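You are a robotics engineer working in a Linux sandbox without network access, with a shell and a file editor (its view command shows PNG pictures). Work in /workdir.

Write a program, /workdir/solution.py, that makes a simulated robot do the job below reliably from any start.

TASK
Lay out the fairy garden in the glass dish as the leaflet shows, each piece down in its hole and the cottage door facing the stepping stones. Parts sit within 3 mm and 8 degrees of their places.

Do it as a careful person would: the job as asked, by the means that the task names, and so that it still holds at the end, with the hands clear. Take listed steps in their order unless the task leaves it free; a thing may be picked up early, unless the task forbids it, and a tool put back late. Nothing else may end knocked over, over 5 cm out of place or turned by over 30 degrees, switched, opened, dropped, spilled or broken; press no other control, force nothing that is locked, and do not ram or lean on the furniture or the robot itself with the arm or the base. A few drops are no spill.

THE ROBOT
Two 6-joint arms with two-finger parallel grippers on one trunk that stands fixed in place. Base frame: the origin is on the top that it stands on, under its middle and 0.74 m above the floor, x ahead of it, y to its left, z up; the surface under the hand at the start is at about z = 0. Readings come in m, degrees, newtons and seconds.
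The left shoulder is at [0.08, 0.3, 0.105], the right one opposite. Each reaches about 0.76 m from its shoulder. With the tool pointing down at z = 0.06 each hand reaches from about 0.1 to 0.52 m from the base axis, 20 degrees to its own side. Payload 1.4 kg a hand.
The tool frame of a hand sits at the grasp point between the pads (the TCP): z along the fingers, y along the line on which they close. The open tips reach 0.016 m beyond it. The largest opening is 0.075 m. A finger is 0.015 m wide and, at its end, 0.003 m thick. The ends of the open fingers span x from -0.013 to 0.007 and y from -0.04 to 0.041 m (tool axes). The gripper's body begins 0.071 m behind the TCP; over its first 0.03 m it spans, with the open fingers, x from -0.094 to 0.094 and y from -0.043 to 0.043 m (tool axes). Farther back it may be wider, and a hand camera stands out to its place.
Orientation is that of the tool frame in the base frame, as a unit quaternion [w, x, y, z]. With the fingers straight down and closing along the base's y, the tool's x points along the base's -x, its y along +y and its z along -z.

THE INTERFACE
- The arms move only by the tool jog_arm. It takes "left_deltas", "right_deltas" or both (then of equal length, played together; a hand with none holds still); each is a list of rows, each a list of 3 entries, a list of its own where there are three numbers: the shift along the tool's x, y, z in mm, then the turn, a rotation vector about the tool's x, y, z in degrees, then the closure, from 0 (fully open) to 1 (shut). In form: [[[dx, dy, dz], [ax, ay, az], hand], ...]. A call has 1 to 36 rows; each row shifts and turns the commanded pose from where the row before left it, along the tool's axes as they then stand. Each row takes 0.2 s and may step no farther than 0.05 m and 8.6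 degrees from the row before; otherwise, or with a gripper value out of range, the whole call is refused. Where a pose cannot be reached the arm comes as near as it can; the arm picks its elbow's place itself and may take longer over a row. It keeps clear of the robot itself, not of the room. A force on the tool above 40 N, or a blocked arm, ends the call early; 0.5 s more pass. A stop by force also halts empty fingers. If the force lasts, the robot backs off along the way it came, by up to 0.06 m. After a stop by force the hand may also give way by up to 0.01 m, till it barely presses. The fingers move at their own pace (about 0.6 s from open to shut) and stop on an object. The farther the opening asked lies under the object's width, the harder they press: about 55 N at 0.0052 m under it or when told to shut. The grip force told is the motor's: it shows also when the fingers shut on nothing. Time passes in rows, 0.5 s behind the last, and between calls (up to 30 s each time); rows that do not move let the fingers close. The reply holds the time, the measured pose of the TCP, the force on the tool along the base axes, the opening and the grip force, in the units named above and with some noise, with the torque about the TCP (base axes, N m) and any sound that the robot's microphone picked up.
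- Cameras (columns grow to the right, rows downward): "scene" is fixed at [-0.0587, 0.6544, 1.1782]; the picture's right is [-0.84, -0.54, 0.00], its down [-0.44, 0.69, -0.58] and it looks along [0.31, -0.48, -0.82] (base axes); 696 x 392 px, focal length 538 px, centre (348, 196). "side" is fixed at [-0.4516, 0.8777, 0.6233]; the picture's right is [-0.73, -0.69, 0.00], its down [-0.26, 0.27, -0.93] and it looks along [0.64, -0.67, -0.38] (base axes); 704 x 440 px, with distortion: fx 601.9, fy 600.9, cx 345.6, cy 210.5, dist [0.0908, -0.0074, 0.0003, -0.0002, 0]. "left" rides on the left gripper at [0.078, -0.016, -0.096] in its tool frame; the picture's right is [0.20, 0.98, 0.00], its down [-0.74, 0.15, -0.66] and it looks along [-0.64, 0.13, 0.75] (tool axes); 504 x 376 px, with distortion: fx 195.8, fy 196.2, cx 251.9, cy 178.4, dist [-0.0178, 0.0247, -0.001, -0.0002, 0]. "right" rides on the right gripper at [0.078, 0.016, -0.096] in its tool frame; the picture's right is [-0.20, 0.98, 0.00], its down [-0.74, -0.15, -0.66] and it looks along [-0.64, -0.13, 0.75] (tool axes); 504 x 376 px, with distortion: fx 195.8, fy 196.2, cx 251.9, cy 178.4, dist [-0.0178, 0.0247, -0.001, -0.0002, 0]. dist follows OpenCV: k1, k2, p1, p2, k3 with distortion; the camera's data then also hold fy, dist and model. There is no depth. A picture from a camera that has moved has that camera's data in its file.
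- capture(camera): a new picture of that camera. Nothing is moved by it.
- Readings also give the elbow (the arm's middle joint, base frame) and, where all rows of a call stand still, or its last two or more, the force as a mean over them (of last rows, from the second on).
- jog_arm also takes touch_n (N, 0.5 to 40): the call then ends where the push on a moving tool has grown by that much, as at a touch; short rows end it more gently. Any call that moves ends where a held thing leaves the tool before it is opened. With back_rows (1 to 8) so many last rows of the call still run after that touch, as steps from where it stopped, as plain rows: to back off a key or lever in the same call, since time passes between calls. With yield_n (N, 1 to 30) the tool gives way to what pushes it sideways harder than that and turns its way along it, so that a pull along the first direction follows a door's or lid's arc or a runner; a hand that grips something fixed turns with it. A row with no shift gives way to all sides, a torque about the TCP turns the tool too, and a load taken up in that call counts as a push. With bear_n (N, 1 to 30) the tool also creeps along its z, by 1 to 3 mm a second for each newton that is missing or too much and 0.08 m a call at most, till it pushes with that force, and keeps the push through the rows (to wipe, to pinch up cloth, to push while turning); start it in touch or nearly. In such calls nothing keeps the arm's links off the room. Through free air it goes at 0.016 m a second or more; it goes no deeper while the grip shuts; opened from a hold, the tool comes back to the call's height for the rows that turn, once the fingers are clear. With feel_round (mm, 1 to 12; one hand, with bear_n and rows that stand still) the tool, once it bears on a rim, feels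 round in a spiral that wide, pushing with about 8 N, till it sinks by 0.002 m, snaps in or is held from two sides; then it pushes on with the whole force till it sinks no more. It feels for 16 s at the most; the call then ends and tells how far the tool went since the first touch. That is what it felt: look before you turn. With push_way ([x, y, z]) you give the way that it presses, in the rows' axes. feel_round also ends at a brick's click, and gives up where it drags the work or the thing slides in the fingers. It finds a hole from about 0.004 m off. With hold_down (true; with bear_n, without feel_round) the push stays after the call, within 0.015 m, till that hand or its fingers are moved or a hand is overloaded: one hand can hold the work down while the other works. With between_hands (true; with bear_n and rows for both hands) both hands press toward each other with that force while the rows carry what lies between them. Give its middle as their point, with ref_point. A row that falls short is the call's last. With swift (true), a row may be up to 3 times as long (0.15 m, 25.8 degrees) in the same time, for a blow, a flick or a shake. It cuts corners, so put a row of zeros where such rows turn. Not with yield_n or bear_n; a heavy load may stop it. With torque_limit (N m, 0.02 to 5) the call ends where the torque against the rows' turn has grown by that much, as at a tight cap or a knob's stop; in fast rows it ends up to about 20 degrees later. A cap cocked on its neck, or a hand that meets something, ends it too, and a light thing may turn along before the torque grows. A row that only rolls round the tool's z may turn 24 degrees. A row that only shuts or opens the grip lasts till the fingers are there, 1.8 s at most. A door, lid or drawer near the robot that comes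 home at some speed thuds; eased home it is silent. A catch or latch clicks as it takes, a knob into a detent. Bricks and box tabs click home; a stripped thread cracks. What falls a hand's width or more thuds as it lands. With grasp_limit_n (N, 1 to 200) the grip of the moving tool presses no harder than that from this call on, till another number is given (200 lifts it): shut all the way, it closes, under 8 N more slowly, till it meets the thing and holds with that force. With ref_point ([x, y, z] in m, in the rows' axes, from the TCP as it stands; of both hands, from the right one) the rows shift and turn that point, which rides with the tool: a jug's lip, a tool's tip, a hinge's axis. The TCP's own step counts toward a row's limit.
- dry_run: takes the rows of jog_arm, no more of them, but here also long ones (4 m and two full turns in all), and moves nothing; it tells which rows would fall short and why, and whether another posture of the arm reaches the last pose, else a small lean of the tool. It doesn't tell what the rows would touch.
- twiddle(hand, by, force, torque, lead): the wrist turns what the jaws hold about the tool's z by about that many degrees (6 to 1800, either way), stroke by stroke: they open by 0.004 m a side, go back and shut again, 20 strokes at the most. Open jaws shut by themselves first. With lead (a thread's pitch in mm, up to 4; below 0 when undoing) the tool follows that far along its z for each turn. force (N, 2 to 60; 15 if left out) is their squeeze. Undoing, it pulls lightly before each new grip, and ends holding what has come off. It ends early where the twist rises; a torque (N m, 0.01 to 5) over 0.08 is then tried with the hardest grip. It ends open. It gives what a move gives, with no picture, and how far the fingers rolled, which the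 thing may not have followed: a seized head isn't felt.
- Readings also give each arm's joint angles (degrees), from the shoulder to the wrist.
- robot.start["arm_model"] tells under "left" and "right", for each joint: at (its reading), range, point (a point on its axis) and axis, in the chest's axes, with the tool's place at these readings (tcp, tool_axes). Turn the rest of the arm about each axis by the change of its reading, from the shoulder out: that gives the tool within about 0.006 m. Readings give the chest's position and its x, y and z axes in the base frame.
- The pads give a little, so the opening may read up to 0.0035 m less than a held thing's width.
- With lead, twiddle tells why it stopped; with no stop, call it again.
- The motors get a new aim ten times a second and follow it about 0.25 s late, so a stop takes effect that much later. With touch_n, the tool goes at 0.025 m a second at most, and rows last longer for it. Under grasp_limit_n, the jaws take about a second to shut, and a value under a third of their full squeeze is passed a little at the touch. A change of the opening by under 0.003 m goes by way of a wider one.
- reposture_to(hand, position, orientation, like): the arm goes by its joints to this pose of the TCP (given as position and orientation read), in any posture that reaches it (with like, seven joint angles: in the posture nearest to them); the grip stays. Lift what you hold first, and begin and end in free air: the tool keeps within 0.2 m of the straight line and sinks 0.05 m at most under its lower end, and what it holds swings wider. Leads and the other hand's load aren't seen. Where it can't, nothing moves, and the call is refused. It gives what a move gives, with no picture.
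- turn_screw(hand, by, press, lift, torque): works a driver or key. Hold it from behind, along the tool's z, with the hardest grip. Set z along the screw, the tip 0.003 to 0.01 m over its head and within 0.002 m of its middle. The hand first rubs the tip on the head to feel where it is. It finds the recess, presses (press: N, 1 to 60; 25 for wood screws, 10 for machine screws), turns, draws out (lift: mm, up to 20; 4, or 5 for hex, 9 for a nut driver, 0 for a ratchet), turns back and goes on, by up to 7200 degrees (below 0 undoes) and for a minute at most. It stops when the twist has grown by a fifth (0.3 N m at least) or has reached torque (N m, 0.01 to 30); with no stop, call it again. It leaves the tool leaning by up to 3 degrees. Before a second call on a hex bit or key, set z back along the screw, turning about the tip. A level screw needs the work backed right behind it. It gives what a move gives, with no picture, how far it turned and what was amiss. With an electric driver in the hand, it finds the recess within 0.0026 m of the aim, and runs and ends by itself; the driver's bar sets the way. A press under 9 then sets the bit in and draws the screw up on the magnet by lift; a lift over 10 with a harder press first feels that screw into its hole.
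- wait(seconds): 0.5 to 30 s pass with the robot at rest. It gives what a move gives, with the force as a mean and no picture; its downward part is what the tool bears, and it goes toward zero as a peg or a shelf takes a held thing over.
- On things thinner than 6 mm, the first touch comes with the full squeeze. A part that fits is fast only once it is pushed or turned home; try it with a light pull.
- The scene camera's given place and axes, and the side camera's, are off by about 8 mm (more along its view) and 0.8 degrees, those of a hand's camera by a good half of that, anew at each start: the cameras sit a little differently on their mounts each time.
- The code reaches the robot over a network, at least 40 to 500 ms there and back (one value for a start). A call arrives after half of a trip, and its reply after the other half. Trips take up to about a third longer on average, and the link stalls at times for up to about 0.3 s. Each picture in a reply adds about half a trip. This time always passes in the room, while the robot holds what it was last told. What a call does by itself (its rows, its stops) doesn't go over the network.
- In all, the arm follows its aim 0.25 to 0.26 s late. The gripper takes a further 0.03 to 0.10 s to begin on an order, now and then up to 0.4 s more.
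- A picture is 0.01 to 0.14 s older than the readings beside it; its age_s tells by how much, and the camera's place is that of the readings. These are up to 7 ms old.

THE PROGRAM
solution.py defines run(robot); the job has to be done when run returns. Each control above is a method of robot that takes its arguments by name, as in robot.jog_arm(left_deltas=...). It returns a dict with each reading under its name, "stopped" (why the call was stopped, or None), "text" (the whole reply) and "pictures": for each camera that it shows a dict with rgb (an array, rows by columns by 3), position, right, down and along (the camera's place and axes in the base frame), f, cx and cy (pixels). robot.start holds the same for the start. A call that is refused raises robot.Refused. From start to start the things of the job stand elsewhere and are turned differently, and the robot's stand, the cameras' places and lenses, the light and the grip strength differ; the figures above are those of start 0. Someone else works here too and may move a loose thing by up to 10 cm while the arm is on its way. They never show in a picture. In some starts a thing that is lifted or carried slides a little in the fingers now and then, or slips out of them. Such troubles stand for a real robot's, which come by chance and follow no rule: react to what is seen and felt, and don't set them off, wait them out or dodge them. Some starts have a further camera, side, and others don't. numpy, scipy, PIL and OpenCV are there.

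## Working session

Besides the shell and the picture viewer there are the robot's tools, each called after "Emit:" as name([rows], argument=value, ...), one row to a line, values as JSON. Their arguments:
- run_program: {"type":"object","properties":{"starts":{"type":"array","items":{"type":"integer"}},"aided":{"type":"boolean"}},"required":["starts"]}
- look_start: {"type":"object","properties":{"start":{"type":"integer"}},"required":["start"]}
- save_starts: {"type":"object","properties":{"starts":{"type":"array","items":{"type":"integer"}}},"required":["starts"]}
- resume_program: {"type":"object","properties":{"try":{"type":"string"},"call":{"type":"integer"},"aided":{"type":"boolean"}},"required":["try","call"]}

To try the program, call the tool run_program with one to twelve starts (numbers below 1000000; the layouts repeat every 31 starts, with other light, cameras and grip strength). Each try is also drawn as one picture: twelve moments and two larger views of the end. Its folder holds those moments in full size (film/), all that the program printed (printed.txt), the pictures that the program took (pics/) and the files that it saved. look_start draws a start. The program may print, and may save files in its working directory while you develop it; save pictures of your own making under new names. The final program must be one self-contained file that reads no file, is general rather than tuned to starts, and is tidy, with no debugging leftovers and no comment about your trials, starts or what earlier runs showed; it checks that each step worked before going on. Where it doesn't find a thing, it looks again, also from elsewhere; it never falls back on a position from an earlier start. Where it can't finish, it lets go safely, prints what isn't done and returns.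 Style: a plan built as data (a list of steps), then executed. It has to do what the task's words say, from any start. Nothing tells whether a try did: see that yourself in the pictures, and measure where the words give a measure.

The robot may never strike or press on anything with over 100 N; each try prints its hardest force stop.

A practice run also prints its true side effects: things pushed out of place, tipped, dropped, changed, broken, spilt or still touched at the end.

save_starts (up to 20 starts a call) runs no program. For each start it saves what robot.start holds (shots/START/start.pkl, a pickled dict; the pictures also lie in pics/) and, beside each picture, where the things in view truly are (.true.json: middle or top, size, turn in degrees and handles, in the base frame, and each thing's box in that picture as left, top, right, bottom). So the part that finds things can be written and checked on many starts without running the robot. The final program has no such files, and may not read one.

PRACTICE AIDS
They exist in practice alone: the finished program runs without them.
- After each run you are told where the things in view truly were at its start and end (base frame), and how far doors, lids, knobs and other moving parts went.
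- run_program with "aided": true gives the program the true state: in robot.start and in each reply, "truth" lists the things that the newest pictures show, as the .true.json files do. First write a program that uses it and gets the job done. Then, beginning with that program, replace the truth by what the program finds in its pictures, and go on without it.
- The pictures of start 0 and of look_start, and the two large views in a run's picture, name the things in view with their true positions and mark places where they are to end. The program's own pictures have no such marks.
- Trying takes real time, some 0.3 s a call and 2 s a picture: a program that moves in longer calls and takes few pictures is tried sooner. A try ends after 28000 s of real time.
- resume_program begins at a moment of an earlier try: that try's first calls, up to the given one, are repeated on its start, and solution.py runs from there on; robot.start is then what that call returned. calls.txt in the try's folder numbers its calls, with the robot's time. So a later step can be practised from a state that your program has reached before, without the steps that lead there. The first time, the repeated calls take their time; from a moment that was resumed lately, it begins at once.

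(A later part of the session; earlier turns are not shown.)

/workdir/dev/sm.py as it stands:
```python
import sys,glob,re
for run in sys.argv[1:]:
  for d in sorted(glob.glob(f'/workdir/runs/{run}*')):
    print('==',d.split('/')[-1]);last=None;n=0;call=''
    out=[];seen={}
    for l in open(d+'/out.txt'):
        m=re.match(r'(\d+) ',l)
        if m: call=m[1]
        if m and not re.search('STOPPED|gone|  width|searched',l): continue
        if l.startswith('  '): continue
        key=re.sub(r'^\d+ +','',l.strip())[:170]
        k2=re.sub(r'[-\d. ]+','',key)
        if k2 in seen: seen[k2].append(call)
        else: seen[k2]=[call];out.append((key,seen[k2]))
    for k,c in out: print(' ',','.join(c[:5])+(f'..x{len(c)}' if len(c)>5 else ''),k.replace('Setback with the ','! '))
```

Emit:
run_program(starts=[110,119,115,112,106,129,121,107,94,123,111,99], aided=true)

```text
start 110: the program ran to its end; ended at 998 s after 655 calls; force stops 0; side effects: none; picture: runs/036_start110/film.png
truly, at the start (base frame, m): planting dish middle [0.314, 0.129, 0.028], turned -94.0 degrees; stepping stone middle [0.422, 0.434, 0.008], turned -11.0 degrees; stepping stone middle [0.279, 0.41, 0.008], turned 151.0 degrees; toy pond middle [0.072, 0.169, 0.008], turned -13.0 degrees; moss plug middle [0.347, 0.349, 0.018], turned -67.0 degrees; toy cottage middle [0.109, 0.081, 0.021], turned -121.0 degrees; button fern middle [0.463, 0.5, 0.041], turned 140.0 degrees; button fern middle [0.201, 0.444, 0.041], turned -124.0 degrees; red toadstool middle [0.445, 0.194, 0.023], turned 91.0 degrees; red toadstool middle [0.3, -0.272, 0.023], turned 96.0 degrees; yellow toadstool middle [0.309, -0.327, 0.023], turned 82.0 degrees; picket fence middle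 [0.384, -0.206, 0.03], turned -7.0 degrees; picket fence middle [0.38, -0.241, 0.03], turned -7.0 degrees; cottage roof middle [0.294, -0.114, 0.021], turned 13.0 degrees; chimney pot middle [0.21, -0.38, 0.01], turned 178.0 degrees; glass tube middle [0.395, -0.397, 0.066], turned -90.0 degrees
truly, at the end (base frame, m): planting dish middle [0.314, 0.129, 0.028], turned -94.0 degrees; stepping stone middle [0.275, 0.135, 0.052], turned 48.0 degrees; stepping stone middle [0.313, 0.125, 0.052], turned 101.0 degrees; toy pond middle [0.284, 0.053, 0.052], turned -20.0 degrees; moss plug middle [0.295, 0.226, 0.058], turned -10.0 degrees; toy cottage middle [0.364, 0.126, 0.063], turned -94.0 degrees; button fern middle [0.372, 0.221, 0.075], turned -155.0 degrees; button fern middle [0.36, 0.032, 0.075], turned 84.0 degrees; red toadstool middle [0.282, 0.178, 0.059], turned 43.0 degrees; red toadstool middle [0.332, 0.176, 0.059], turned -35.0 degrees; yellow toadstool middle [0.329, 0.08, 0.059], turned 84.0 degrees; picket fence middle [0.244, 0.196, 0.059], turned 87.0 degrees; picket fence middle [0.236, 0.076, 0.059], turned 86.0 degrees; cottage roof middle [0.363, 0.127, 0.097], turned 86.0 degrees; chimney pot middle [0.363, 0.127, 0.116], turned -116.0 degrees; oak upright middle [0.265, -0.485, 0.064], turned -90.0 degrees

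start 119: the program ran to its end; ended at 968 s after 558 calls; force stops 0; side effects: none; picture: runs/036_start119/film.png
truly, at the start (base frame, m): planting dish middle [0.287, 0.09, 0.028], turned 90.0 degrees; stepping stone middle [0.46, 0.342, 0.008], turned -101.0 degrees; stepping stone middle [0.323, 0.398, 0.008], turned -160.0 degrees; toy pond middle [0.232, 0.346, 0.008], turned 105.0 degrees; moss plug middle [0.434, 0.272, 0.018], turned -175.0 degrees; toy cottage middle [0.18, -0.348, 0.021], turned -21.0 degrees; button fern middle [0.304, 0.506, 0.041], turned -45.0 degrees; button fern middle [0.114, 0.474, 0.041], turned -145.0 degrees; red toadstool middle [0.432, 0.11, 0.023], turned 44.0 degrees; red toadstool middle [0.05, -0.086, 0.023], turned -79.0 degrees; yellow toadstool middle [0.271, -0.109, 0.023], turned 103.0 degrees; picket fence middle [0.435, -0.222, 0.03], turned 6.0 degrees; picket fence middle [0.439, -0.257, 0.03], turned 6.0 degrees; cottage roof middle [0.562, -0.3, 0.021], turned -5.0 degrees; chimney pot middle [0.33, -0.178, 0.01], turned 66.0 degrees; glass tube middle [0.395, -0.397, 0.066], turned -90.0 degrees
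truly, at the end (base frame, m): planting dish middle [0.287, 0.09, 0.028], turned 90.0 degrees; stepping stone middle [0.327, 0.087, 0.052], turned 168.0 degrees; stepping stone middle [0.287, 0.094, 0.052], turned 134.0 degrees; toy pond middle [0.312, 0.168, 0.052], turned 46.0 degrees; moss plug middle [0.313, -0.006, 0.058], turned 2.0 degrees; toy cottage middle [0.238, 0.09, 0.063], turned 90.0 degrees; button fern middle [0.236, 0.185, 0.075], turned -23.0 degrees; button fern middle [0.234, -0.005, 0.075], turned 83.0 degrees; red toadstool middle [0.323, 0.044, 0.059], turned -36.0 degrees; red toadstool middle [0.272, 0.042, 0.059], turned -122.0 degrees; yellow toadstool middle [0.269, 0.138, 0.059], turned -29.0 degrees; picket fence middle [0.362, 0.147, 0.059], turned 90.0 degrees; picket fence middle [0.362, 0.029, 0.059], turned 90.0 degrees; cottage roof middle [0.238, 0.089, 0.097], turned -91.0 degrees; chimney pot middle [0.237, 0.089, 0.116], turned 113.0 degrees; oak upright middle [0.265, -0.485, 0.064], turned -90.0 degrees

start 115: the program ran to its end; ended at 920 s after 604 calls; force stops 0; side effects: none; picture: runs/036_start115/film.png
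truly, at the start (base frame, m): planting dish middle [0.333, 0.209, 0.028], turned -94.0 degrees; stepping stone middle [0.501, 0.393, 0.008], turned -157.0 degrees; stepping stone middle [0.179, 0.245, 0.008], turned 75.0 degrees; toy pond middle [0.425, 0.438, 0.008], turned -169.0 degrees; moss plug middle [0.317, 0.444, 0.018], turned 70.0 degrees; toy cottage middle [0.557, -0.147, 0.021], turned 162.0 degrees; button fern middle [0.374, 0.598, 0.041], turned -69.0 degrees; button fern middle [0.149, 0.407, 0.041], turned 78.0 degrees; red toadstool middle [0.198, -0.088, 0.023], turned 81.0 degrees; red toadstool middle [0.235, -0.16, 0.023], turned 35.0 degrees; yellow toadstool middle [0.261, 0.007, 0.023], turned -5.0 degrees; picket fence middle [0.334, -0.193, 0.03], turned 2.0 degrees; picket fence middle [0.335, -0.228, 0.03], turned 2.0 degrees; cottage roof middle [0.11, -0.09, 0.021], turned -65.0 degrees; chimney pot middle [0.24, -0.053, 0.01], turned 14.0 degrees; glass tube middle [0.395, -0.297, 0.066], turned -90.0 degrees
truly, at the end (base frame, m): planting dish middle [0.333, 0.209, 0.028], turned -94.0 degrees; stepping stone middle [0.293, 0.214, 0.052], turned 99.0 degrees; stepping stone middle [0.333, 0.204, 0.052], turned 165.0 degrees; toy pond middle [0.304, 0.133, 0.052], turned 131.0 degrees; moss plug middle [0.314, 0.305, 0.058], turned 98.0 degrees; toy cottage middle [0.383, 0.205, 0.063], turned -94.0 degrees; button fern middle [0.391, 0.299, 0.075], turned 167.0 degrees; button fern middle [0.379, 0.11, 0.075], turned 61.0 degrees; red toadstool middle [0.3, 0.257, 0.059], turned 111.0 degrees; red toadstool middle [0.351, 0.255, 0.059], turned 89.0 degrees; yellow toadstool middle [0.349, 0.16, 0.059], turned -75.0 degrees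; picket fence middle [0.263, 0.275, 0.059], turned 86.0 degrees; picket fence middle [0.255, 0.156, 0.059], turned 86.0 degrees; cottage roof middle [0.383, 0.204, 0.097], turned -94.0 degrees; chimney pot middle [0.383, 0.204, 0.116], turned 118.0 degrees; oak upright middle [0.265, -0.385, 0.064], turned -90.0 degrees

start 112: the program ran to its end; ended at 730 s after 590 calls; force stops 0; side effects: none; picture: runs/036_start112/film.png
truly, at the start (base frame, m): planting dish middle [0.317, 0.218, 0.028], turned -85.0 degrees; stepping stone middle [0.354, 0.413, 0.008], turned 176.0 degrees; stepping stone middle [0.121, 0.143, 0.008], turned 11.0 degrees; toy pond middle [0.355, 0.515, 0.008], turned 149.0 degrees; moss plug middle [0.166, 0.375, 0.018], turned 61.0 degrees; toy cottage middle [0.206, 0.031, 0.021], turned 138.0 degrees; button fern middle [0.505, 0.53, 0.041], turned -33.0 degrees; button fern middle [0.179, 0.543, 0.041], turned -42.0 degrees; red toadstool middle [0.548, -0.044, 0.023], turned -169.0 degrees; red toadstool middle [0.354, 0.037, 0.023], turned -148.0 degrees; yellow toadstool middle [0.225, -0.054, 0.023], turned -74.0 degrees; picket fence middle [0.421, -0.164, 0.03], turned 1.0 degrees; picket fence middle [0.422, -0.199, 0.03], turned 1.0 degrees; cottage roof middle [0.081, -0.072, 0.021], turned -51.0 degrees; chimney pot middle [0.14, 0.061, 0.01], turned 4.0 degrees; glass tube middle [0.395, -0.297, 0.066], turned -90.0 degrees
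truly, at the end (base frame, m): planting dish middle [0.317, 0.218, 0.028], turned -85.0 degrees; stepping stone middle [0.276, 0.217, 0.052], turned 112.0 degrees; stepping stone middle [0.317, 0.214, 0.052], turned 34.0 degrees; toy pond middle [0.298, 0.139, 0.052], turned 75.0 degrees; moss plug middle [0.283, 0.311, 0.058], turned 48.0 degrees; toy cottage middle [0.367, 0.223, 0.063], turned -85.0 degrees; button fern middle [0.377, 0.129, 0.075], turned 85.0 degrees; button fern middle [0.36, 0.317, 0.075], turned -106.0 degrees; red toadstool middle [0.277, 0.261, 0.059], turned 168.0 degrees; red toadstool middle [0.326, 0.267, 0.059], turned 76.0 degrees; yellow toadstool middle [0.34, 0.173, 0.059], turned -135.0 degrees; picket fence middle [0.236, 0.273, 0.059], turned 95.0 degrees; picket fence middle [0.247, 0.154, 0.059], turned 95.0 degrees; cottage roof middle [0.367, 0.222, 0.097], turned 96.0 degrees; chimney pot middle [0.367, 0.222, 0.116], turned 62.0 degrees; oak upright middle [0.265, -0.385, 0.064], turned -90.0 degrees

start 106: the program ran to its end; ended at 1199 s after 1165 calls; force stops 0; side effects: none; picture: runs/036_start106/film.png
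truly, at the start (base frame, m): planting dish middle [0.255, 0.1, 0.028], turned -90.0 degrees; stepping stone middle [0.116, 0.147, 0.008], turned -59.0 degrees; stepping stone middle [0.489, 0.476, 0.008], turned -59.0 degrees; toy pond middle [0.277, 0.403, 0.008], turned -15.0 degrees; moss plug middle [0.395, 0.044, 0.018], turned 171.0 degrees; toy cottage middle [0.236, -0.318, 0.021], turned 46.0 degrees; button fern middle [0.363, 0.398, 0.041], turned -100.0 degrees; button fern middle [0.185, 0.334, 0.041], turned 104.0 degrees; red toadstool middle [0.152, -0.112, 0.023], turned 88.0 degrees; red toadstool middle [0.394, -0.013, 0.023], turned 60.0 degrees; yellow toadstool middle [0.435, -0.303, 0.023], turned -48.0 degrees; picket fence middle [0.334, -0.22, 0.03], turned 5.0 degrees; picket fence middle [0.338, -0.255, 0.03], turned 5.0 degrees; cottage roof middle [0.089, -0.141, 0.021], turned 37.0 degrees; chimney pot middle [-0.013, 0.07, 0.01], turned -28.0 degrees; glass tube middle [0.345, -0.397, 0.066], turned -90.0 degrees
truly, at the end (base frame, m): planting dish middle [0.255, 0.1, 0.028], turned -90.0 degrees; stepping stone middle [0.254, 0.096, 0.052], turned 55.0 degrees; stepping stone middle [0.215, 0.103, 0.052], turned -85.0 degrees; toy pond middle [0.231, 0.022, 0.052], turned 162.0 degrees; moss plug middle [0.229, 0.195, 0.058], turned -39.0 degrees; toy cottage middle [0.306, 0.1, 0.063], turned -90.0 degrees; button fern middle [0.306, 0.195, 0.075], turned -163.0 degrees; button fern middle [0.307, 0.004, 0.075], turned 4.0 degrees; red toadstool middle [0.219, 0.146, 0.059], turned -147.0 degrees; red toadstool middle [0.269, 0.147, 0.059], turned 65.0 degrees; yellow toadstool middle [0.273, 0.052, 0.059], turned 64.0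 degrees; picket fence middle [0.181, 0.162, 0.059], turned 90.0 degrees; picket fence middle [0.18, 0.043, 0.059], turned 90.0 degrees; cottage roof middle [0.306, 0.1, 0.097], turned 90.0 degrees; chimney pot middle [0.305, 0.1, 0.116], turned 147.0 degrees; glass tube middle [0.345, -0.397, 0.066], turned -90.0 degrees

start 129: the program ran to its end; ended at 976 s after 726 calls; force stops 0; side effects: none; picture: runs/036_start129/film.png
truly, at the start (base frame, m): planting dish middle [0.255, 0.1, 0.028], turned -90.0 degrees; stepping stone middle [0.148, 0.336, 0.008], turned -147.0 degrees; stepping stone middle [0.255, 0.44, 0.008], turned -58.0 degrees; toy pond middle [0.406, 0.207, 0.008], turned 178.0 degrees; moss plug middle [0.156, 0.453, 0.018], turned 169.0 degrees; toy cottage middle [0.115, 0.158, 0.021], turned 71.0 degrees; button fern middle [0.396, 0.112, 0.041], turned -63.0 degrees; button fern middle [0.347, 0.406, 0.041], turned -38.0 degrees; red toadstool middle [0.172, -0.124, 0.023], turned -51.0 degrees; red toadstool middle [0.186, -0.227, 0.023], turned 180.0 degrees; yellow toadstool middle [0.408, 0.04, 0.023], turned 110.0 degrees; picket fence middle [0.282, -0.227, 0.03], turned -30.0 degrees; picket fence middle [0.264, -0.257, 0.03], turned -30.0 degrees; cottage roof middle [0.033, -0.12, 0.021], turned -130.0 degrees; chimney pot middle [0.108, -0.37, 0.01], turned 49.0 degrees; glass tube middle [0.345, -0.397, 0.066], turned -90.0 degrees
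truly, at the end (base frame, m): planting dish middle [0.255, 0.1, 0.028], turned -90.0 degrees; stepping stone middle [0.255, 0.097, 0.052], turned -175.0 degrees; stepping stone middle [0.215, 0.103, 0.052], turned 173.0 degrees; toy pond middle [0.23, 0.023, 0.052], turned -146.0 degrees; moss plug middle [0.229, 0.195, 0.058], turned 164.0 degrees; toy cottage middle [0.306, 0.101, 0.063], turned -90.0 degrees; button fern middle [0.307, 0.005, 0.075], turned -29.0 degrees; button fern middle [0.307, 0.194, 0.075], turned -72.0 degrees; red toadstool middle [0.27, 0.148, 0.059], turned -146.0 degrees; red toadstool middle [0.219, 0.145, 0.059], turned -97.0 degrees; yellow toadstool middle [0.273, 0.051, 0.059], turned 104.0 degrees; picket fence middle [0.18, 0.161, 0.059], turned 90.0 degrees; picket fence middle [0.179, 0.042, 0.059], turned -90.0 degrees; cottage roof middle [0.305, 0.101, 0.097], turned -90.0 degrees; chimney pot middle [0.305, 0.101, 0.116], turned -31.0 degrees; glass tube middle [0.345, -0.397, 0.066], turned -90.0 degrees

start 121: the program ran to its end; ended at 783 s after 663 calls; force stops 0; side effects: none; picture: runs/036_start121/film.png
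truly, at the start (base frame, m): planting dish middle [0.291, 0.084, 0.028], turned -89.0 degrees; stepping stone middle [0.338, 0.332, 0.008], turned 171.0 degrees; stepping stone middle [0.406, 0.282, 0.008], turned 50.0 degrees; toy pond middle [0.476, 0.501, 0.008], turned 71.0 degrees; moss plug middle [0.14, 0.15, 0.018], turned -73.0 degrees; toy cottage middle [0.447, 0.078, 0.021], turned 70.0 degrees; button fern middle [0.338, 0.274, 0.041], turned -75.0 degrees; button fern middle [0.445, 0.384, 0.041], turned 128.0 degrees; red toadstool middle [0.282, -0.358, 0.023], turned -159.0 degrees; red toadstool middle [0.291, -0.231, 0.023], turned -94.0 degrees; yellow toadstool middle [0.479, -0.221, 0.023], turned -66.0 degrees; picket fence middle [0.392, -0.224, 0.03], turned 3.0 degrees; picket fence middle [0.394, -0.258, 0.03], turned 3.0 degrees; cottage roof middle [0.173, -0.238, 0.021], turned 102.0 degrees; glass tube middle [0.395, -0.397, 0.066], turned -90.0 degrees; glass tube middle [0.395, -0.441, 0.066], turned -90.0 degrees
truly, at the end (base frame, m): planting dish middle [0.291, 0.084, 0.028], turned -89.0 degrees; stepping stone middle [0.251, 0.086, 0.052], turned 66.0 degrees; stepping stone middle [0.291, 0.08, 0.052], turned 19.0 degrees; toy pond middle [0.268, 0.005, 0.052], turned -121.0 degrees; moss plug middle [0.264, 0.179, 0.058], turned 139.0 degrees; toy cottage middle [0.342, 0.084, 0.063], turned -89.0 degrees; button fern middle [0.346, -0.011, 0.075], turned 126.0 degrees; button fern middle [0.341, 0.179, 0.075], turned 85.0 degrees; red toadstool middle [0.255, 0.129, 0.059], turned -35.0 degrees; red toadstool middle [0.304, 0.132, 0.059], turned 34.0 degrees; yellow toadstool middle [0.311, 0.037, 0.059], turned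 -59.0 degrees; picket fence middle [0.216, 0.145, 0.059], turned 91.0 degrees; picket fence middle [0.218, 0.025, 0.059], turned 91.0 degrees; cottage roof middle [0.342, 0.084, 0.097], turned -89.0 degrees; chimney pot middle [0.341, 0.084, 0.116], turned 108.0 degrees; oak upright middle [0.265, -0.485, 0.064], turned -90.0 degrees

start 107: the program ran to its end; ended at 1092 s after 784 calls; force stops 0; side effects: none; picture: runs/036_start107/film.png
truly, at the start (base frame, m): planting dish middle [0.305, 0.2, 0.028], turned -90.0 degrees; stepping stone middle [0.501, 0.466, 0.008], turned 108.0 degrees; stepping stone middle [0.419, 0.495, 0.008], turned 13.0 degrees; toy pond middle [0.368, 0.427, 0.008], turned -25.0 degrees; moss plug middle [0.144, 0.206, 0.018], turned 103.0 degrees; toy cottage middle [0.451, 0.148, 0.021], turned -138.0 degrees; button fern middle [0.449, 0.313, 0.041], turned -97.0 degrees; button fern middle [0.233, 0.528, 0.041], turned -119.0 degrees; red toadstool middle [0.494, -0.163, 0.023], turned -62.0 degrees; red toadstool middle [0.206, -0.21, 0.023], turned -143.0 degrees; yellow toadstool middle [0.446, 0.07, 0.023], turned 96.0 degrees; picket fence middle [0.371, -0.107, 0.03], turned 0.0 degrees; picket fence middle [0.371, -0.142, 0.03], turned 0.0 degrees; cottage roof middle [0.157, 0.031, 0.021], turned -13.0 degrees; chimney pot middle [0.236, -0.047, 0.01], turned -116.0 degrees; glass tube middle [0.395, -0.297, 0.066], turned -90.0 degrees
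truly, at the end (base frame, m): planting dish middle [0.305, 0.2, 0.028], turned -90.0 degrees; stepping stone middle [0.305, 0.196, 0.052], turned 26.0 degrees; stepping stone middle [0.265, 0.202, 0.052], turned -66.0 degrees; toy pond middle [0.28, 0.122, 0.052], turned -78.0 degrees; moss plug middle [0.279, 0.295, 0.058], turned -179.0 degrees; toy cottage middle [0.354, 0.199, 0.063], turned -90.0 degrees; button fern middle [0.357, 0.104, 0.075], turned 154.0 degrees; button fern middle [0.357, 0.294, 0.075], turned 179.0 degrees; red toadstool middle [0.319, 0.247, 0.059], turned -83.0 degrees; red toadstool middle [0.269, 0.246, 0.059], turned 70.0 degrees; yellow toadstool middle [0.323, 0.152, 0.059], turned -78.0 degrees; picket fence middle [0.23, 0.261, 0.059], turned 90.0 degrees; picket fence middle [0.231, 0.141, 0.059], turned 90.0 degrees; cottage roof middle [0.354, 0.199, 0.097], turned 90.0 degrees; chimney pot middle [0.353, 0.199, 0.116], turned -117.0 degrees; oak upright middle [0.265, -0.385, 0.064], turned -90.0 degrees

start 94: the program ran to its end; ended at 1803 s after 1250 calls; force stops 0; side effects: fg dish is still touched; fg stone0 is still touched; picture: runs/036_start94/film.png
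truly, at the start (base frame, m): planting dish middle [0.131, 0.536, 0.028], turned 171.0 degrees; stepping stone middle [0.299, 0.845, 0.008], turned 161.0 degrees; stepping stone middle [0.244, 0.795, 0.008], turned 65.0 degrees; toy pond middle [0.341, 0.72, 0.008], turned 174.0 degrees; moss plug middle [0.365, 0.879, 0.018], turned 84.0 degrees; toy cottage middle [0.275, 0.382, 0.021], turned 149.0 degrees; button fern middle [0.333, 0.644, 0.041], turned 117.0 degrees; button fern middle [0.198, 0.702, 0.041], turned -78.0 degrees; red toadstool middle [0.124, 0.193, 0.023], turned -50.0 degrees; red toadstool middle [0.373, 0.134, 0.023], turned -71.0 degrees; yellow toadstool middle [0.219, 0.15, 0.021], turned 5.0 degrees; picket fence middle [0.245, 0.089, 0.03], turned -17.0 degrees; picket fence middle [0.235, 0.056, 0.03], turned -17.0 degrees; cottage roof middle [0.34, 0.298, 0.021], turned -173.0 degrees; chimney pot middle [0.161, -0.027, 0.01], turned 26.0 degrees; glass tube middle [0.345, -0.223, 0.066], turned -90.0 degrees
truly, at the end (base frame, m): planting dish middle [0.131, 0.535, 0.028], turned 171.0 degrees; stepping stone middle [0.139, 0.574, 0.056], turned -27.0 degrees; stepping stone middle [0.277, 0.454, 0.008], turned -148.0 degrees; toy pond middle [0.058, 0.572, 0.052], turned 113.0 degrees; moss plug middle [0.365, 0.879, 0.018], turned 84.0 degrees; button fern middle [0.333, 0.644, 0.041], turned 117.0 degrees; button fern middle [0.198, 0.702, 0.041], turned -78.0 degrees; red toadstool middle [0.124, 0.193, 0.023], turned -50.0 degrees; red toadstool middle [0.373, 0.134, 0.023], turned -71.0 degrees; yellow toadstool middle [0.219, 0.15, 0.021], turned 5.0 degrees; picket fence middle [0.245, 0.089, 0.03], turned -17.0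 degrees; picket fence middle [0.235, 0.056, 0.03], turned -17.0 degrees; cottage roof middle [0.34, 0.298, 0.021], turned -173.0 degrees; chimney pot middle [0.161, -0.027, 0.01], turned 26.0 degrees; stand base middle [0.235, -0.42, 0.012], turned -90.0 degrees; top rail middle [0.355, -0.42, 0.005], turned -90.0 degrees
CRASH

start 123: the program ran to its end; ended at 915 s after 643 calls; force stops 0; side effects: none; picture: runs/036_start123/film.png
truly, at the start (base frame, m): planting dish middle [0.34, -0.016, 0.028], turned -85.0 degrees; stepping stone middle [0.43, 0.16, 0.008], turned -147.0 degrees; stepping stone middle [0.173, 0.027, 0.008], turned 121.0 degrees; toy pond middle [0.406, 0.381, 0.008], turned 173.0 degrees; moss plug middle [0.428, 0.278, 0.018], turned 57.0 degrees; toy cottage middle [0.594, -0.376, 0.021], turned -173.0 degrees; button fern middle [0.118, 0.173, 0.041], turned 17.0 degrees; button fern middle [0.16, 0.345, 0.041], turned 45.0 degrees; red toadstool middle [0.22, -0.385, 0.023], turned -127.0 degrees; red toadstool middle [0.354, -0.183, 0.01], turned 131.0 degrees; yellow toadstool middle [0.554, -0.279, 0.023], turned -98.0 degrees; picket fence middle [0.42, -0.325, 0.03], turned 2.0 degrees; picket fence middle [0.421, -0.36, 0.03], turned 2.0 degrees; cottage roof middle [0.185, -0.07, 0.021], turned 138.0 degrees; chimney pot middle [0.229, -0.234, 0.01], turned 140.0 degrees; ornament holder middle [0.419, -0.275, 0.01], turned -88.0 degrees
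truly, at the end (base frame, m): planting dish middle [0.34, -0.016, 0.028], turned -85.0 degrees; stepping stone middle [0.299, -0.016, 0.052], turned 119.0 degrees; stepping stone middle [0.339, -0.02, 0.052], turned 108.0 degrees; toy pond middle [0.321, -0.095, 0.052], turned 0.0 degrees; moss plug middle [0.306, 0.078, 0.058], turned -1.0 degrees; toy cottage middle [0.389, -0.012, 0.063], turned -85.0 degrees; button fern middle [0.399, -0.106, 0.075], turned 35.0 degrees; button fern middle [0.383, 0.083, 0.075], turned 18.0 degrees; red toadstool middle [0.3, 0.027, 0.059], turned 41.0 degrees; red toadstool middle [0.35, 0.033, 0.059], turned -17.0 degrees; yellow toadstool middle [0.361, -0.061, 0.059], turned -75.0 degrees; picket fence middle [0.259, 0.04, 0.059], turned -85.0 degrees; picket fence middle [0.27, -0.08, 0.059], turned 95.0 degrees; cottage roof middle [0.389, -0.012, 0.097], turned 95.0 degrees; chimney pot middle [0.389, -0.013, 0.116], turned -164.0 degrees; glass tube middle [0.395, -0.497, 0.066], turned -90.0 degrees

start 111: the program ran to its end; ended at 793 s after 552 calls; force stops 0; side effects: none; picture: runs/036_start111/film.png
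truly, at the start (base frame, m): planting dish middle [0.303, -0.084, 0.028], turned -89.0 degrees; stepping stone middle [0.37, 0.184, 0.008], turned 73.0 degrees; stepping stone middle [0.096, -0.062, 0.008], turned -143.0 degrees; toy pond middle [0.176, 0.208, 0.008], turned -122.0 degrees; moss plug middle [0.302, 0.233, 0.018], turned -51.0 degrees; toy cottage middle [0.447, -0.103, 0.021], turned 144.0 degrees; button fern middle [0.353, 0.115, 0.041], turned 160.0 degrees; button fern middle [0.521, 0.157, 0.041], turned -165.0 degrees; red toadstool middle [0.467, -0.423, 0.023], turned 154.0 degrees; red toadstool middle [0.46, -0.179, 0.023], turned -121.0 degrees; yellow toadstool middle [0.442, -0.227, 0.023], turned 64.0 degrees; picket fence middle [0.285, -0.459, 0.03], turned -4.0 degrees; picket fence middle [0.282, -0.494, 0.03], turned -4.0 degrees; cottage roof middle [0.195, -0.322, 0.021], turned 103.0 degrees; chimney pot middle [0.185, -0.506, 0.01], turned -24.0 degrees; ornament holder middle [0.288, -0.409, 0.01], turned -94.0 degrees
truly, at the end (base frame, m): planting dish middle [0.303, -0.084, 0.028], turned -89.0 degrees; stepping stone middle [0.264, -0.082, 0.052], turned -174.0 degrees; stepping stone middle [0.303, -0.088, 0.052], turned -109.0 degrees; toy pond middle [0.28, -0.161, 0.052], turned -70.0 degrees; moss plug middle [0.274, 0.012, 0.058], turned -113.0 degrees; toy cottage middle [0.353, -0.082, 0.063], turned -88.0 degrees; button fern middle [0.358, -0.177, 0.075], turned -81.0 degrees; button fern middle [0.353, 0.012, 0.075], turned 115.0 degrees; red toadstool middle [0.267, -0.038, 0.059], turned -178.0 degrees; red toadstool middle [0.317, -0.035, 0.059], turned 103.0 degrees; yellow toadstool middle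 [0.323, -0.131, 0.059], turned 70.0 degrees; picket fence middle [0.227, -0.023, 0.059], turned 91.0 degrees; picket fence middle [0.229, -0.143, 0.059], turned -88.0 degrees; cottage roof middle [0.353, -0.083, 0.097], turned -88.0 degrees; chimney pot middle [0.353, -0.082, 0.116], turned 88.0 degrees; ornament holder middle [0.288, -0.409, 0.01], turned -94.0 degrees

start 99: the program ran to its end; ended at 716 s after 549 calls; force stops 0; side effects: none; picture: runs/036_start99/film.png
truly, at the start (base frame, m): planting dish middle [0.305, 0.1, 0.028], turned -90.0 degrees; stepping stone middle [0.365, 0.288, 0.008], turned -4.0 degrees; stepping stone middle [0.431, 0.374, 0.008], turned 52.0 degrees; toy pond middle [0.269, 0.371, 0.008], turned 161.0 degrees; moss plug middle [0.174, 0.385, 0.018], turned -38.0 degrees; toy cottage middle [0.155, 0.061, 0.021], turned 16.0 degrees; button fern middle [0.513, 0.413, 0.041], turned 31.0 degrees; button fern middle [0.316, 0.48, 0.041], turned -142.0 degrees; red toadstool middle [0.271, -0.297, 0.023], turned 5.0 degrees; red toadstool middle [0.111, -0.177, 0.023], turned 41.0 degrees; yellow toadstool middle [0.32, -0.381, 0.023], turned -164.0 degrees; picket fence middle [0.401, -0.249, 0.03], turned 1.0 degrees; picket fence middle [0.401, -0.284, 0.03], turned 1.0 degrees; cottage roof middle [0.213, -0.322, 0.021], turned -101.0 degrees; glass tube middle [0.395, -0.397, 0.066], turned -90.0 degrees; ornament holder middle [0.4, -0.199, 0.01], turned -89.0 degrees
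truly, at the end (base frame, m): planting dish middle [0.305, 0.1, 0.028], turned -90.0 degrees; stepping stone middle [0.304, 0.096, 0.052], turned -108.0 degrees; stepping stone middle [0.264, 0.103, 0.052], turned -23.0 degrees; toy pond middle [0.279, 0.021, 0.052], turned 101.0 degrees; moss plug middle [0.278, 0.196, 0.058], turned -40.0 degrees; toy cottage middle [0.354, 0.1, 0.063], turned -90.0 degrees; button fern middle [0.356, 0.005, 0.075], turned -25.0 degrees; button fern middle [0.357, 0.195, 0.075], turned 160.0 degrees; red toadstool middle [0.269, 0.146, 0.059], turned -174.0 degrees; red toadstool middle [0.319, 0.147, 0.059], turned 103.0 degrees; yellow toadstool middle [0.323, 0.052, 0.059], turned -92.0 degrees; picket fence middle [0.23, 0.161, 0.059], turned 90.0 degrees; picket fence middle [0.231, 0.042, 0.059], turned 90.0 degrees; cottage roof middle [0.354, 0.1, 0.097], turned 90.0 degrees; chimney pot middle [0.354, 0.1, 0.116], turned 171.0 degrees; oak upright middle [0.265, -0.485, 0.064], turned -90.0 degrees
```

```bash
cd /workdir/dev; python sm.py 036 | cut -c1-260; cat lg; ./lg 036_start94 0 260 'DRY|swoop' 210 | head -120
```

```text
== 036_start106
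  720 Setback: the left hand finds no free way.
  802 width 0.00
  802 Setback: the left hand did not close on the chimney.
  802 Looking for the chimney.
  826 searched chimney True | err [ 4.7 -1.3 -1.6] tilt 92/90 foot -0.003
  836 gone red toadstool 0.02 | err [-45.3  33.6  12.7] tilt 0/77 foot -0.012
  862 Looking for the red toadstool.
  886 searched red toadstool True | err [4.5 0.1 0.9] tilt 77/77 foot -0.012
  1162 real 2117 cpu 185 MB 374
== 036_start107
  124,124 Setback: the stone can't be set down the way it is held.
  203 Setback: the cottage is not where it was.
  203 Looking for the cottage.
  223 searched cottage True | err [-2.8 -2.7  0.0] tilt 0/0 foot 0.0
  781 real 1582 cpu 105 MB 375
== 036_start110
  102,102 Setback: the pond can't be set down the way it is held.
  119 Looking for the pond.
  142 searched pond True | err [-2.1  3.9  0.1] tilt 0/0 foot 0.0
  652 real 1438 cpu 101 MB 375
== 036_start111
  549 real 1187 cpu 68 MB 364
== 036_start112
  587 real 1161 cpu 85 MB 374
== 036_start115
  188 Setback: the cottage is not where it was.
  188 Looking for the cottage.
  206 searched cottage True | err [ 2.0 -2.8 -0.3] tilt 90/90 foot 0.0
  601 real 1409 cpu 127 MB 375
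== 036_start119
  555 real 1344 cpu 80 MB 374
== 036_start121
  156 STOPPED stopped in row 7 (left hand): the held thing left the tool; the commanded pose is now the measured one [] [-17.0 -11.7  19.4  -5.6   0.0 125.3] 0.00 [422.6  77.3 
  157 Setback: the cottage slipped out of the fingers.
  157 Looking for the cottage.
  177 searched cottage True | err [-2.9  1.9  0.0] tilt 0/0 foot 0.0
  660 real 1277 cpu 105 MB 374
== 036_start123
  80 STOPPED stopped in row 1 (left hand): the held thing left the tool; the commanded pose is now the measured one [] [-77.1   8.5 -26.5  11.6  -4.1 105.4] 0.00 [404.3 378.3 
  81 Setback: the pond slipped out of the fingers.
  81 Looking for the pond.
  97 searched pond True | err [-4.8 -3.0  0.0] tilt 0/0 foot 0.0
  212 Setback: the cottage stands otherwise than it seemed.
  640 real 1342 cpu 101 MB 364
== 036_start129
  144 STOPPED stopped in row 9 (left hand): the held thing left the tool; the commanded pose is now the measured one [] [-53.6   0.4  -2.0   0.3   0.2   6.0] 0.00 [303.4 317.9 
  145 Setback: the stone slipped out of the fingers.
  145 Looking for the stone.
  165 searched stone True | err [ 3.8  2.0 -0.5] tilt 0/0 foot 0.0
  281 STOPPED None ["right hand out of reach, approached as far as the arm can: row 1 (row 1: the arm would meet the robot's body; short by 0.003 m and 1.0 degrees)"] [-1.1  0.
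  282,611,628 Setback: the right hand stopped short (out of reach).
  610,627 STOPPED None ['right hand out of reach, approached as far as the arm can: row 5 (row 5: the arm would meet the other arm; short by 0.003 m and 0.0 degrees)'] [-0.2  0.7  
  723 real 1434 cpu 117 MB 374
== 036_start94
  190,321 Setback: the left hand does not get the pond into its hole.
  365 Setback: the stone is not where it was.
  365 Looking for the stone.
  381 searched stone True | err [ 3.0 -4.1 -0.5] tilt 0/0 foot 0.0
  502,653,778,909,1046..x6 Setback: the left hand does not get the stone into its hole.
  1249 Traceback (most recent call last):
  1249 RuntimeError: cap
  1249 real 2170 cpu 91 MB 361
== 036_start99
  125 Setback: the stone is not where it was.
  125 Looking for the stone.
  141 searched stone True | err [-6.3  3.8 -0.5] tilt 0/0 foot 0.0
  546 real 1159 cpu 90 MB 369
#!/bin/bash
# lg RUN from to [grep -v pattern]
awk -v a=$2 -v b=$3 '{if($1~/^[0-9]+$/)n=$1; if(n>=a&&n<=b)print}' /workdir/runs/$1/out.txt | uniq | grep -Ev "${4:-^$}" | sed -E 's/ +/ /g; s/\[ /[/g; s/-0\.0 /0 /g; s/([[ ])0\.0/\10/g' | cut -c1-${5:-170}
66 find dish [(0.8, 3.44, 135, 526, 0, 0)]
66 find holder [(0.6, 2.03, 264, 134, 0, 0)]
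66 find leaflet [(0.53, 1.39, 451, -424, 0, 0), (0.51, 1.42, 425, 523, 0, 0), (0.4, 0.9, 453, -437, 0, 0)]
66 find leaflet [(0.37, 0.85, 450, -446, 0, 0)]
66 find pond [(0.58, 4.25, 343, 715, 0, 0)]
66 find roof [(0.64, 4.46, 341, 293, 0, 0)]
66 find fern [(0.65, 1.76, 200, 699, 0, 0), (0.62, 1.95, 336, 641, 0, 0)]
66 find fern [(0.63, 1.95, 336, 641, 0, 0)]
66 find moss [(0.75, 3.45, 369, 876, 0, 0)]
66 find red toadstool [(0.65, 2.47, 125, 189, 0, 0), (0.63, 2.31, 373, 128, 0, 0)]
66 find red toadstool [(0.63, 2.32, 373, 128, 0, 0)]
66 find yellow toadstool [(0.65, 2.88, 207, 148, 2, 33), (0.45, 1.67, 223, 144, 0, 0), (0.39, 2.01, 191, 147, 24, 76)]
66 find cottage [(0.75, 4.31, 276, 376, 0, 0)]
66 find chimney [(0.59, 3.57, 161, -33, 0, 0)]
66 find stone [(0.66, 4.46, 248, 792, 0, 0), (0.64, 4.18, 303, 843, 0, 0)]
66 find stone [(0.64, 4.17, 303, 843, 0, 0)]
66 stands fence 0.45 [-1.6 -1.5 -0.0]
66 stands fence 0.46 [0.6 0.5 -0.0]
66 ROUTE pond left cost 7.7 tilt 10 width 44 pond [62.6 55.8 49.5 76.2 8.7 -102.4]
69 sight pond 0.66 [0 0 0 -0.7 -0.8 0] | err [2.4 -4.9 0.1] tilt 0/0 foot 0
71 regained [-0.1 0.1 -0.2 0.1 -0.1 0]
72 hover 1 [-0.2 0.7 -1.3] [0 0 0.3]
73 sight pond 0.74 [0 0 0 0.1 -0.2 -0.0] | err [2.6 -4.9 0] tilt 0/0 foot 0
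75 hover 1 [0 -0.2 0] [0 0.1 0.2]
77 down 0 [0 0.1 0.2 -0.1 0.2 -0.5] | err [2.7 -4.9 0] tilt 0/0 foot 0
79 held 42.00 [0 -0.1 0 -0.1 0 -1.6] | err [3.4 -4.7 0] tilt 0/1 foot 0
83 watch [82.3 77.8] [-0.5 -0.3 0 0.8 0.5 0.2] | err [-1.4 2.2 -2.7] tilt 1/1 foot 085
84 hover 0 [2.0 -1.3 -2.9] [-0.8 -0.6 -0.2]
85 watch [85.2 74.1] [-0.2 -0.1 0 0.1 0 -0.0] | err [-1.0 1.6 -2.9] tilt 1/1 foot 059
88 hover 2 [-0.1 0.8 0.5] [0.1 0.1 -0.0]
90 landed 0 0.6 of 4.4 [-0.4 0.1 -0.1 -0.5 -1.0 -5.3] [-0.6 2.3 10.4] | err [1.5 3.1 -1.6] tilt 0/0 foot 05
92 hover 0 [-0.2 -1.3 0.7] [-0.1 -0.1 -0.2]
93 watch [86.0 72.6] [-0.1 0 0 0.1 0 -0.1] | err [-0.1 1.4 -2.3] tilt 0/0 foot 055
95 hover 1 [-0.2 -0.1 -1.5] [0 0 0.1]
97 landed 1 0.4 of 4.0 [-0.2 0 0 0 -0.9 -5.6] [-1.2 4.9 10.7] | err [1.0 3.0 -1.4] tilt 0/1 foot 05
101 watch [84.6 75.7] [0 0.1 0 0.1 0 -0.1] | err [-0.2 1.6 -2.4] tilt 1/1 foot 072
102 hover 0 [0.7 -0.3 -1.2] [-0.1 -0.1 0.1]
103 watch [84.6 72.2] [0 -0.2 0 0 0 -0.1] | err [-0.4 2.1 -2.9] tilt 0/0 foot 057
104 hover 0 [-0.6 0.3 -0.7] [-0.1 0.3 -0.4]
106 landed 2 0.4 of 3.6 [-0.3 0.1 -0.4 -0.2 -0.3 -5.6] [-2.1 4.8 11.3] | err [1.2 2.5 -1.4] tilt 0/1 foot 05
108 hover 0 [0.2 -0.8 0.9] [0.1 0 0.2]
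109 watch [86.1 72.5] [0 0 0 0.1 0 -0.0] | err [0.1 1.6 -2.3] tilt 0/1 foot 055
111 hover 1 [0.4 0.2 -0.7] [-0.2 0.2 0]
113 landed 3 0.2 of 3.4 [-0.4 0.2 0 -2.2 0.7 -5.8] [-1.5 3.8 10.2] | err [1.2 2.5 -1.1] tilt 0/0 foot 051
115 hover 0 [-0.1 -0.1 -0.2] [0 0.1 -0.3]
117 landed 4 0 of 3.4 [-0.3 0.1 -0.4 1.5 -2.3 -6.0] [-2.7 4.5 11.0] | err [1.5 2.4 -1.0] tilt 0/1 foot 05
119 hover 0 [-0.3 -0.3 0.5] [-0.2 -0.2 0.2]
120 watch [85.3 72.6] [0 -0.1 0 0 0 -0.1] | err [0.2 1.4 -2.0] tilt 0/0 foot 055
121 hover 0 [0 0.5 -0.5] [0 0 0]
123 landed 5 0.1 of 3.3 [-0.2 0 0 1.3 2.2 -5.9] [-0.5 3.9 11.8] | err [1.8 2.0 -1.1] tilt 0/1 foot 05
125 hover 0 [-0.8 0.1 0.2] [0.1 0.2 0.2]
127 landed 6 0.1 of 3.3 [-0.1 0.2 0.1 1.4 -0.5 -5.9] [-2.7 6.6 11.9] | err [1.6 1.8 -1.0] tilt 0/1 foot 05
129 hover 0 [0.7 0.3 1.2] [0.4 -0.2 -0.1]
130 watch [85.3 71.9] [0 0 0 0 0 -0.0] | err [-0.6 1.6 -2.4] tilt 0/1 foot 054
131 hover 0 [-0.7 -0.2 -0.4] [0.1 0 -0.2]
133 landed 7 -0.1 of 3.2 [-0.2 -0.1 -0.1 -1.5 2.3 -6.0] [-1.9 3.3 10.7] | err [1.5 1.9 -0.9] tilt 0/1 foot 05
135 hover 0 [0.1 -0.3 -0.4] [-0.1 0.1 0]
137 landed 8 0 of 3.2 [-0.4 0 0 -0.5 -2.6 -6.0] [-2.7 3.6 10.0] | err [1.5 2.8 -0.9] tilt 0/0 foot 051
141 watch [80.1 73.4] [0 0.2 0 0.1 0 -0.0] | err [0.5 1.5 -1.9] tilt 1/1 foot 076
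142 hover 0 [-0.9 0.3 0.2] [-0.2 0.2 -0.1]
143 watch [80.9 69.4] [0 -0.1 0 0 0 -0.0] | err [0.8 1.3 -2.2] tilt 0/0 foot 056
146 hover 2 [0 -0.4 -0.9] [-0.3 -0.1 0.3]
148 landed 9 0.5 of 3.2 [-0.5 -0.2 0.4 -4.0 0.2 -5.5] [0.8 2.0 8.1] | err [1.1 2.0 -0.4] tilt 0/1 foot 05
151 hover 1 [-0.7 0.5 0.4] [0.3 0.2 -0.0]
153 landed 10 0.1 of 3.0 [-0.2 -0.4 0.1 -3.6 -2.6 -6.0] [1.9 2.5 8.9] | err [0.7 1.8 -1.0] tilt 0/1 foot 05
155 hover 0 [0.3 0.9 -1.3] [-0.1 0 -0.1]
156 watch [81.4 69.0] [0 -0.1 0 0 0 0] | err [1.1 2.1 -2.0] tilt 0/0 foot 057
157 hover 0 [0.1 0.2 0.5] [0 -0.2 -0.3]
159 landed 11 0.6 of 3.1 [-0.7 -0.9 0.1 0.3 -5.2 -5.4] [2.5 2.5 9.2] | err [-0.1 2.4 -0.5] tilt 1/1 foot 05
161 hover 0 [0.4 -0.6 -0.1] [0.1 0.2 0.1]
163 landed 12 -0.1 of 2.9 [-0.3 -0.5 0.3 2.8 -3.9 -6.1] [1.5 1.8 8.8] | err [0.3 2.1 0.2] tilt 1/1 foot 05
165 hover 0 [0.1 0 0] [-0.1 -0.1 -0.0]
166 watch [81.1 67.7] [0.1 -0.1 0 0 0 0] | err [1.4 2.1 -2.4] tilt 0/0 foot 056
167 hover 0 [0.5 -0.2 -0.3] [-0.2 -0.1 0.1]
169 landed 13 0.3 of 3.0 [-0.3 -0.5 0.1 5.1 -1.1 -5.7] [1.2 -0.8 6.9] | err [0 2.3 -0.2] tilt 1/1 foot 05
171 hover 0 [0 0.5 0.9] [0.1 0 -0.0]
173 landed 14 0.6 of 2.9 [-0.3 -0.3 0 3.1 1.9 -5.4] [-0.3 3.1 6.7] | err [1.0 1.3 -0.5] tilt 0/1 foot 049
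175 hover 0 [-0.8 0.1 -0.8] [-0.1 0.1 0.1]
176 watch [80.9 65.5] [0 -0.2 0 -0.1 0 -0.0] | err [1.1 0.4 -2.2] tilt 0/0 foot 056
177 hover 0 [0.6 0.5 0.2] [0 -0.1 0.1]
179 landed 15 0.1 of 2.8 [-0.4 -0.1 0.1 1.7 3.9 -5.9] [0.9 3.1 9.6] | err [1.3 1.3 -0.0] tilt 0/1 foot 05
181 hover 0 [-0.2 -0.8 -0.6] [0.2 0 -0.3]
183 landed 16 0.3 of 2.8 [0 -0.1 -0.2 -1.7 3.5 -5.7] [0.5 2.3 9.1] | err [0.8 0.8 -0.2] tilt 0/1 foot 05
185 hover 0 [0.7 0.4 0] [-0.1 0.1 0.1]
186 watch [81.5 66.7] [0.1 0.2 0 0.1 0 0] | err [0.8 0.8 -2.0] tilt 0/1 foot 055
188 hover 1 [0.3 0.2 0.1] [0.1 0 -0.0]
190 landed 17 0.4 of 2.7 [-0.3 0 0 -3.2 2.5 -5.5] [1.3 3.9 9.3] | err [1.2 0.7 -0.4] tilt 0/1 foot 05
Setback: the left hand does not get the pond into its hole.
194 watch [72.6 nan] [0 0.4 0 0.1 0 0.1] | err [1.9 -3.8 -1.3] tilt 0/0 foot 031
195 hover 0 [1.6 0.7 -1.1] [0 0 0]
196 watch [66.5 nan] [0 0.4 0 0 0 0.1] | err [2.5 -3.0 -1.3] tilt 0/0 foot 006
197 hover 0 [-0.2 -0.5 0.6] [-0.1 -0.3 -0.1]
199 landed 0 -0.2 of 0 [-0.5 -0.3 -0.1 -0.3 -1.8 -0.1] [-1.7 4.8 8.0] | err [4.3 -3.2 0.2] tilt 1/1 foot 0
203 verify 0.88 False | err [2.6 -4.6 0] tilt 0/0 foot 0
203 ROUTE pond left cost 2.2 tilt 0 width 44 pond [82.1 35.4 82.2 65.9 -1.1 -27.0]
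206 sight pond 0.85 [0 0 0 0.1 0.1 -0.0] | err [2.7 -4.5 0] tilt 0/0 foot 0
207 hover 0 [0.4 0.7 0.3] [0.1 -0.1 0.1]
208 sight pond 0.74 [0 0 0.2 0 0.1 -0.0] | err [2.6 -4.4 0] tilt 0/0 foot 0
209 hover 0 [-0.3 -0.9 -1.7] [-0.2 0 -0.2]
211 down 0 [0 0.1 -0.2 -0.2 -0.6 0.8] | err [2.6 -4.4 0] tilt 0/0 foot 0
213 held 42.20 [0 -0.3 0 -1.2 0 -2.1] | err [4.4 -4.1 0] tilt 0/1 foot 0
217 watch [68.4 75.8] [-0.4 -1.0 0 -0.4 0.4 -0.4] | err [0.2 1.4 -2.5] tilt 0/1 foot 077
218 hover 0 [0.2 -0.3 0.9] [-0.1 -0.1 -0.0]
219 watch [72.9 68.4] [-0.1 0 0 0.1 0 0.1] | err [0.9 1.5 -2.3] tilt 0/1 foot 055
220 hover 0 [-0.3 0 0.8] [0.1 0.1 0.3]
222 landed 0 1.6 of 4.5 [0 0 0.3 -0.5 -0.5 -4.4] [0.3 1.8 10.2] | err [1.5 0.7 -0.5] tilt 0/1 foot 049
224 hover 0 [0.8 -0.9 -1.3] [-0.3 0 -0.3]
225 watch [72.9 67.4] [-0.1 0 0 0 0 -0.1] | err [0.1 1.6 -1.9] tilt 0/1 foot 056
226 hover 0 [0 0.5 -0.0] [0.1 0 -0.0]
228 landed 1 0.9 of 3.7 [0 -0.2 0 0 -1.3 -5.1] [-0.3 3.4 10.3] | err [1.1 0.5 0.2] tilt 0/1 foot 049
232 watch [68.6 71.7] [0.1 0.1 0 0.1 0 -0.0] | err [0.3 1.0 -1.1] tilt 1/2 foot 07
233 hover 0 [0.2 0.3 -0.5] [0 0.4 0.1]
234 watch [72.6 67.2] [0 0 0 0 0 0] | err [0.3 0.8 -1.7] tilt 0/1 foot 056
236 hover 1 [0.9 0.3 -0.6] [0 0 -0.2]
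238 landed 2 0.7 of 3.5 [-0.3 0 -0.2 1.0 0.3 -5.3] [-0.8 3.2 9.5] | err [1.0 0.9 0.4] tilt 0/1 foot 049
240 hover 0 [0.6 0.5 -0.5] [0.1 0 -0.1]
241 watch [71.4 67.7] [0 0.1 0 0.1 0 -0.0] | err [0.9 1.0 -1.3] tilt 0/1 foot 055
243 hover 1 [-0.1 -0.1 1.4] [0 0.2 0.3]
245 landed 3 0.9 of 3.2 [-0.1 0.3 0.3 -2.3 0.3 -5.1] [-0.4 1.7 9.6] | err [1.3 -0.1 0.2] tilt 0/1 foot 048
247 hover 0 [-0.3 0.5 0.1] [0.1 -0.2 -0.1]
```

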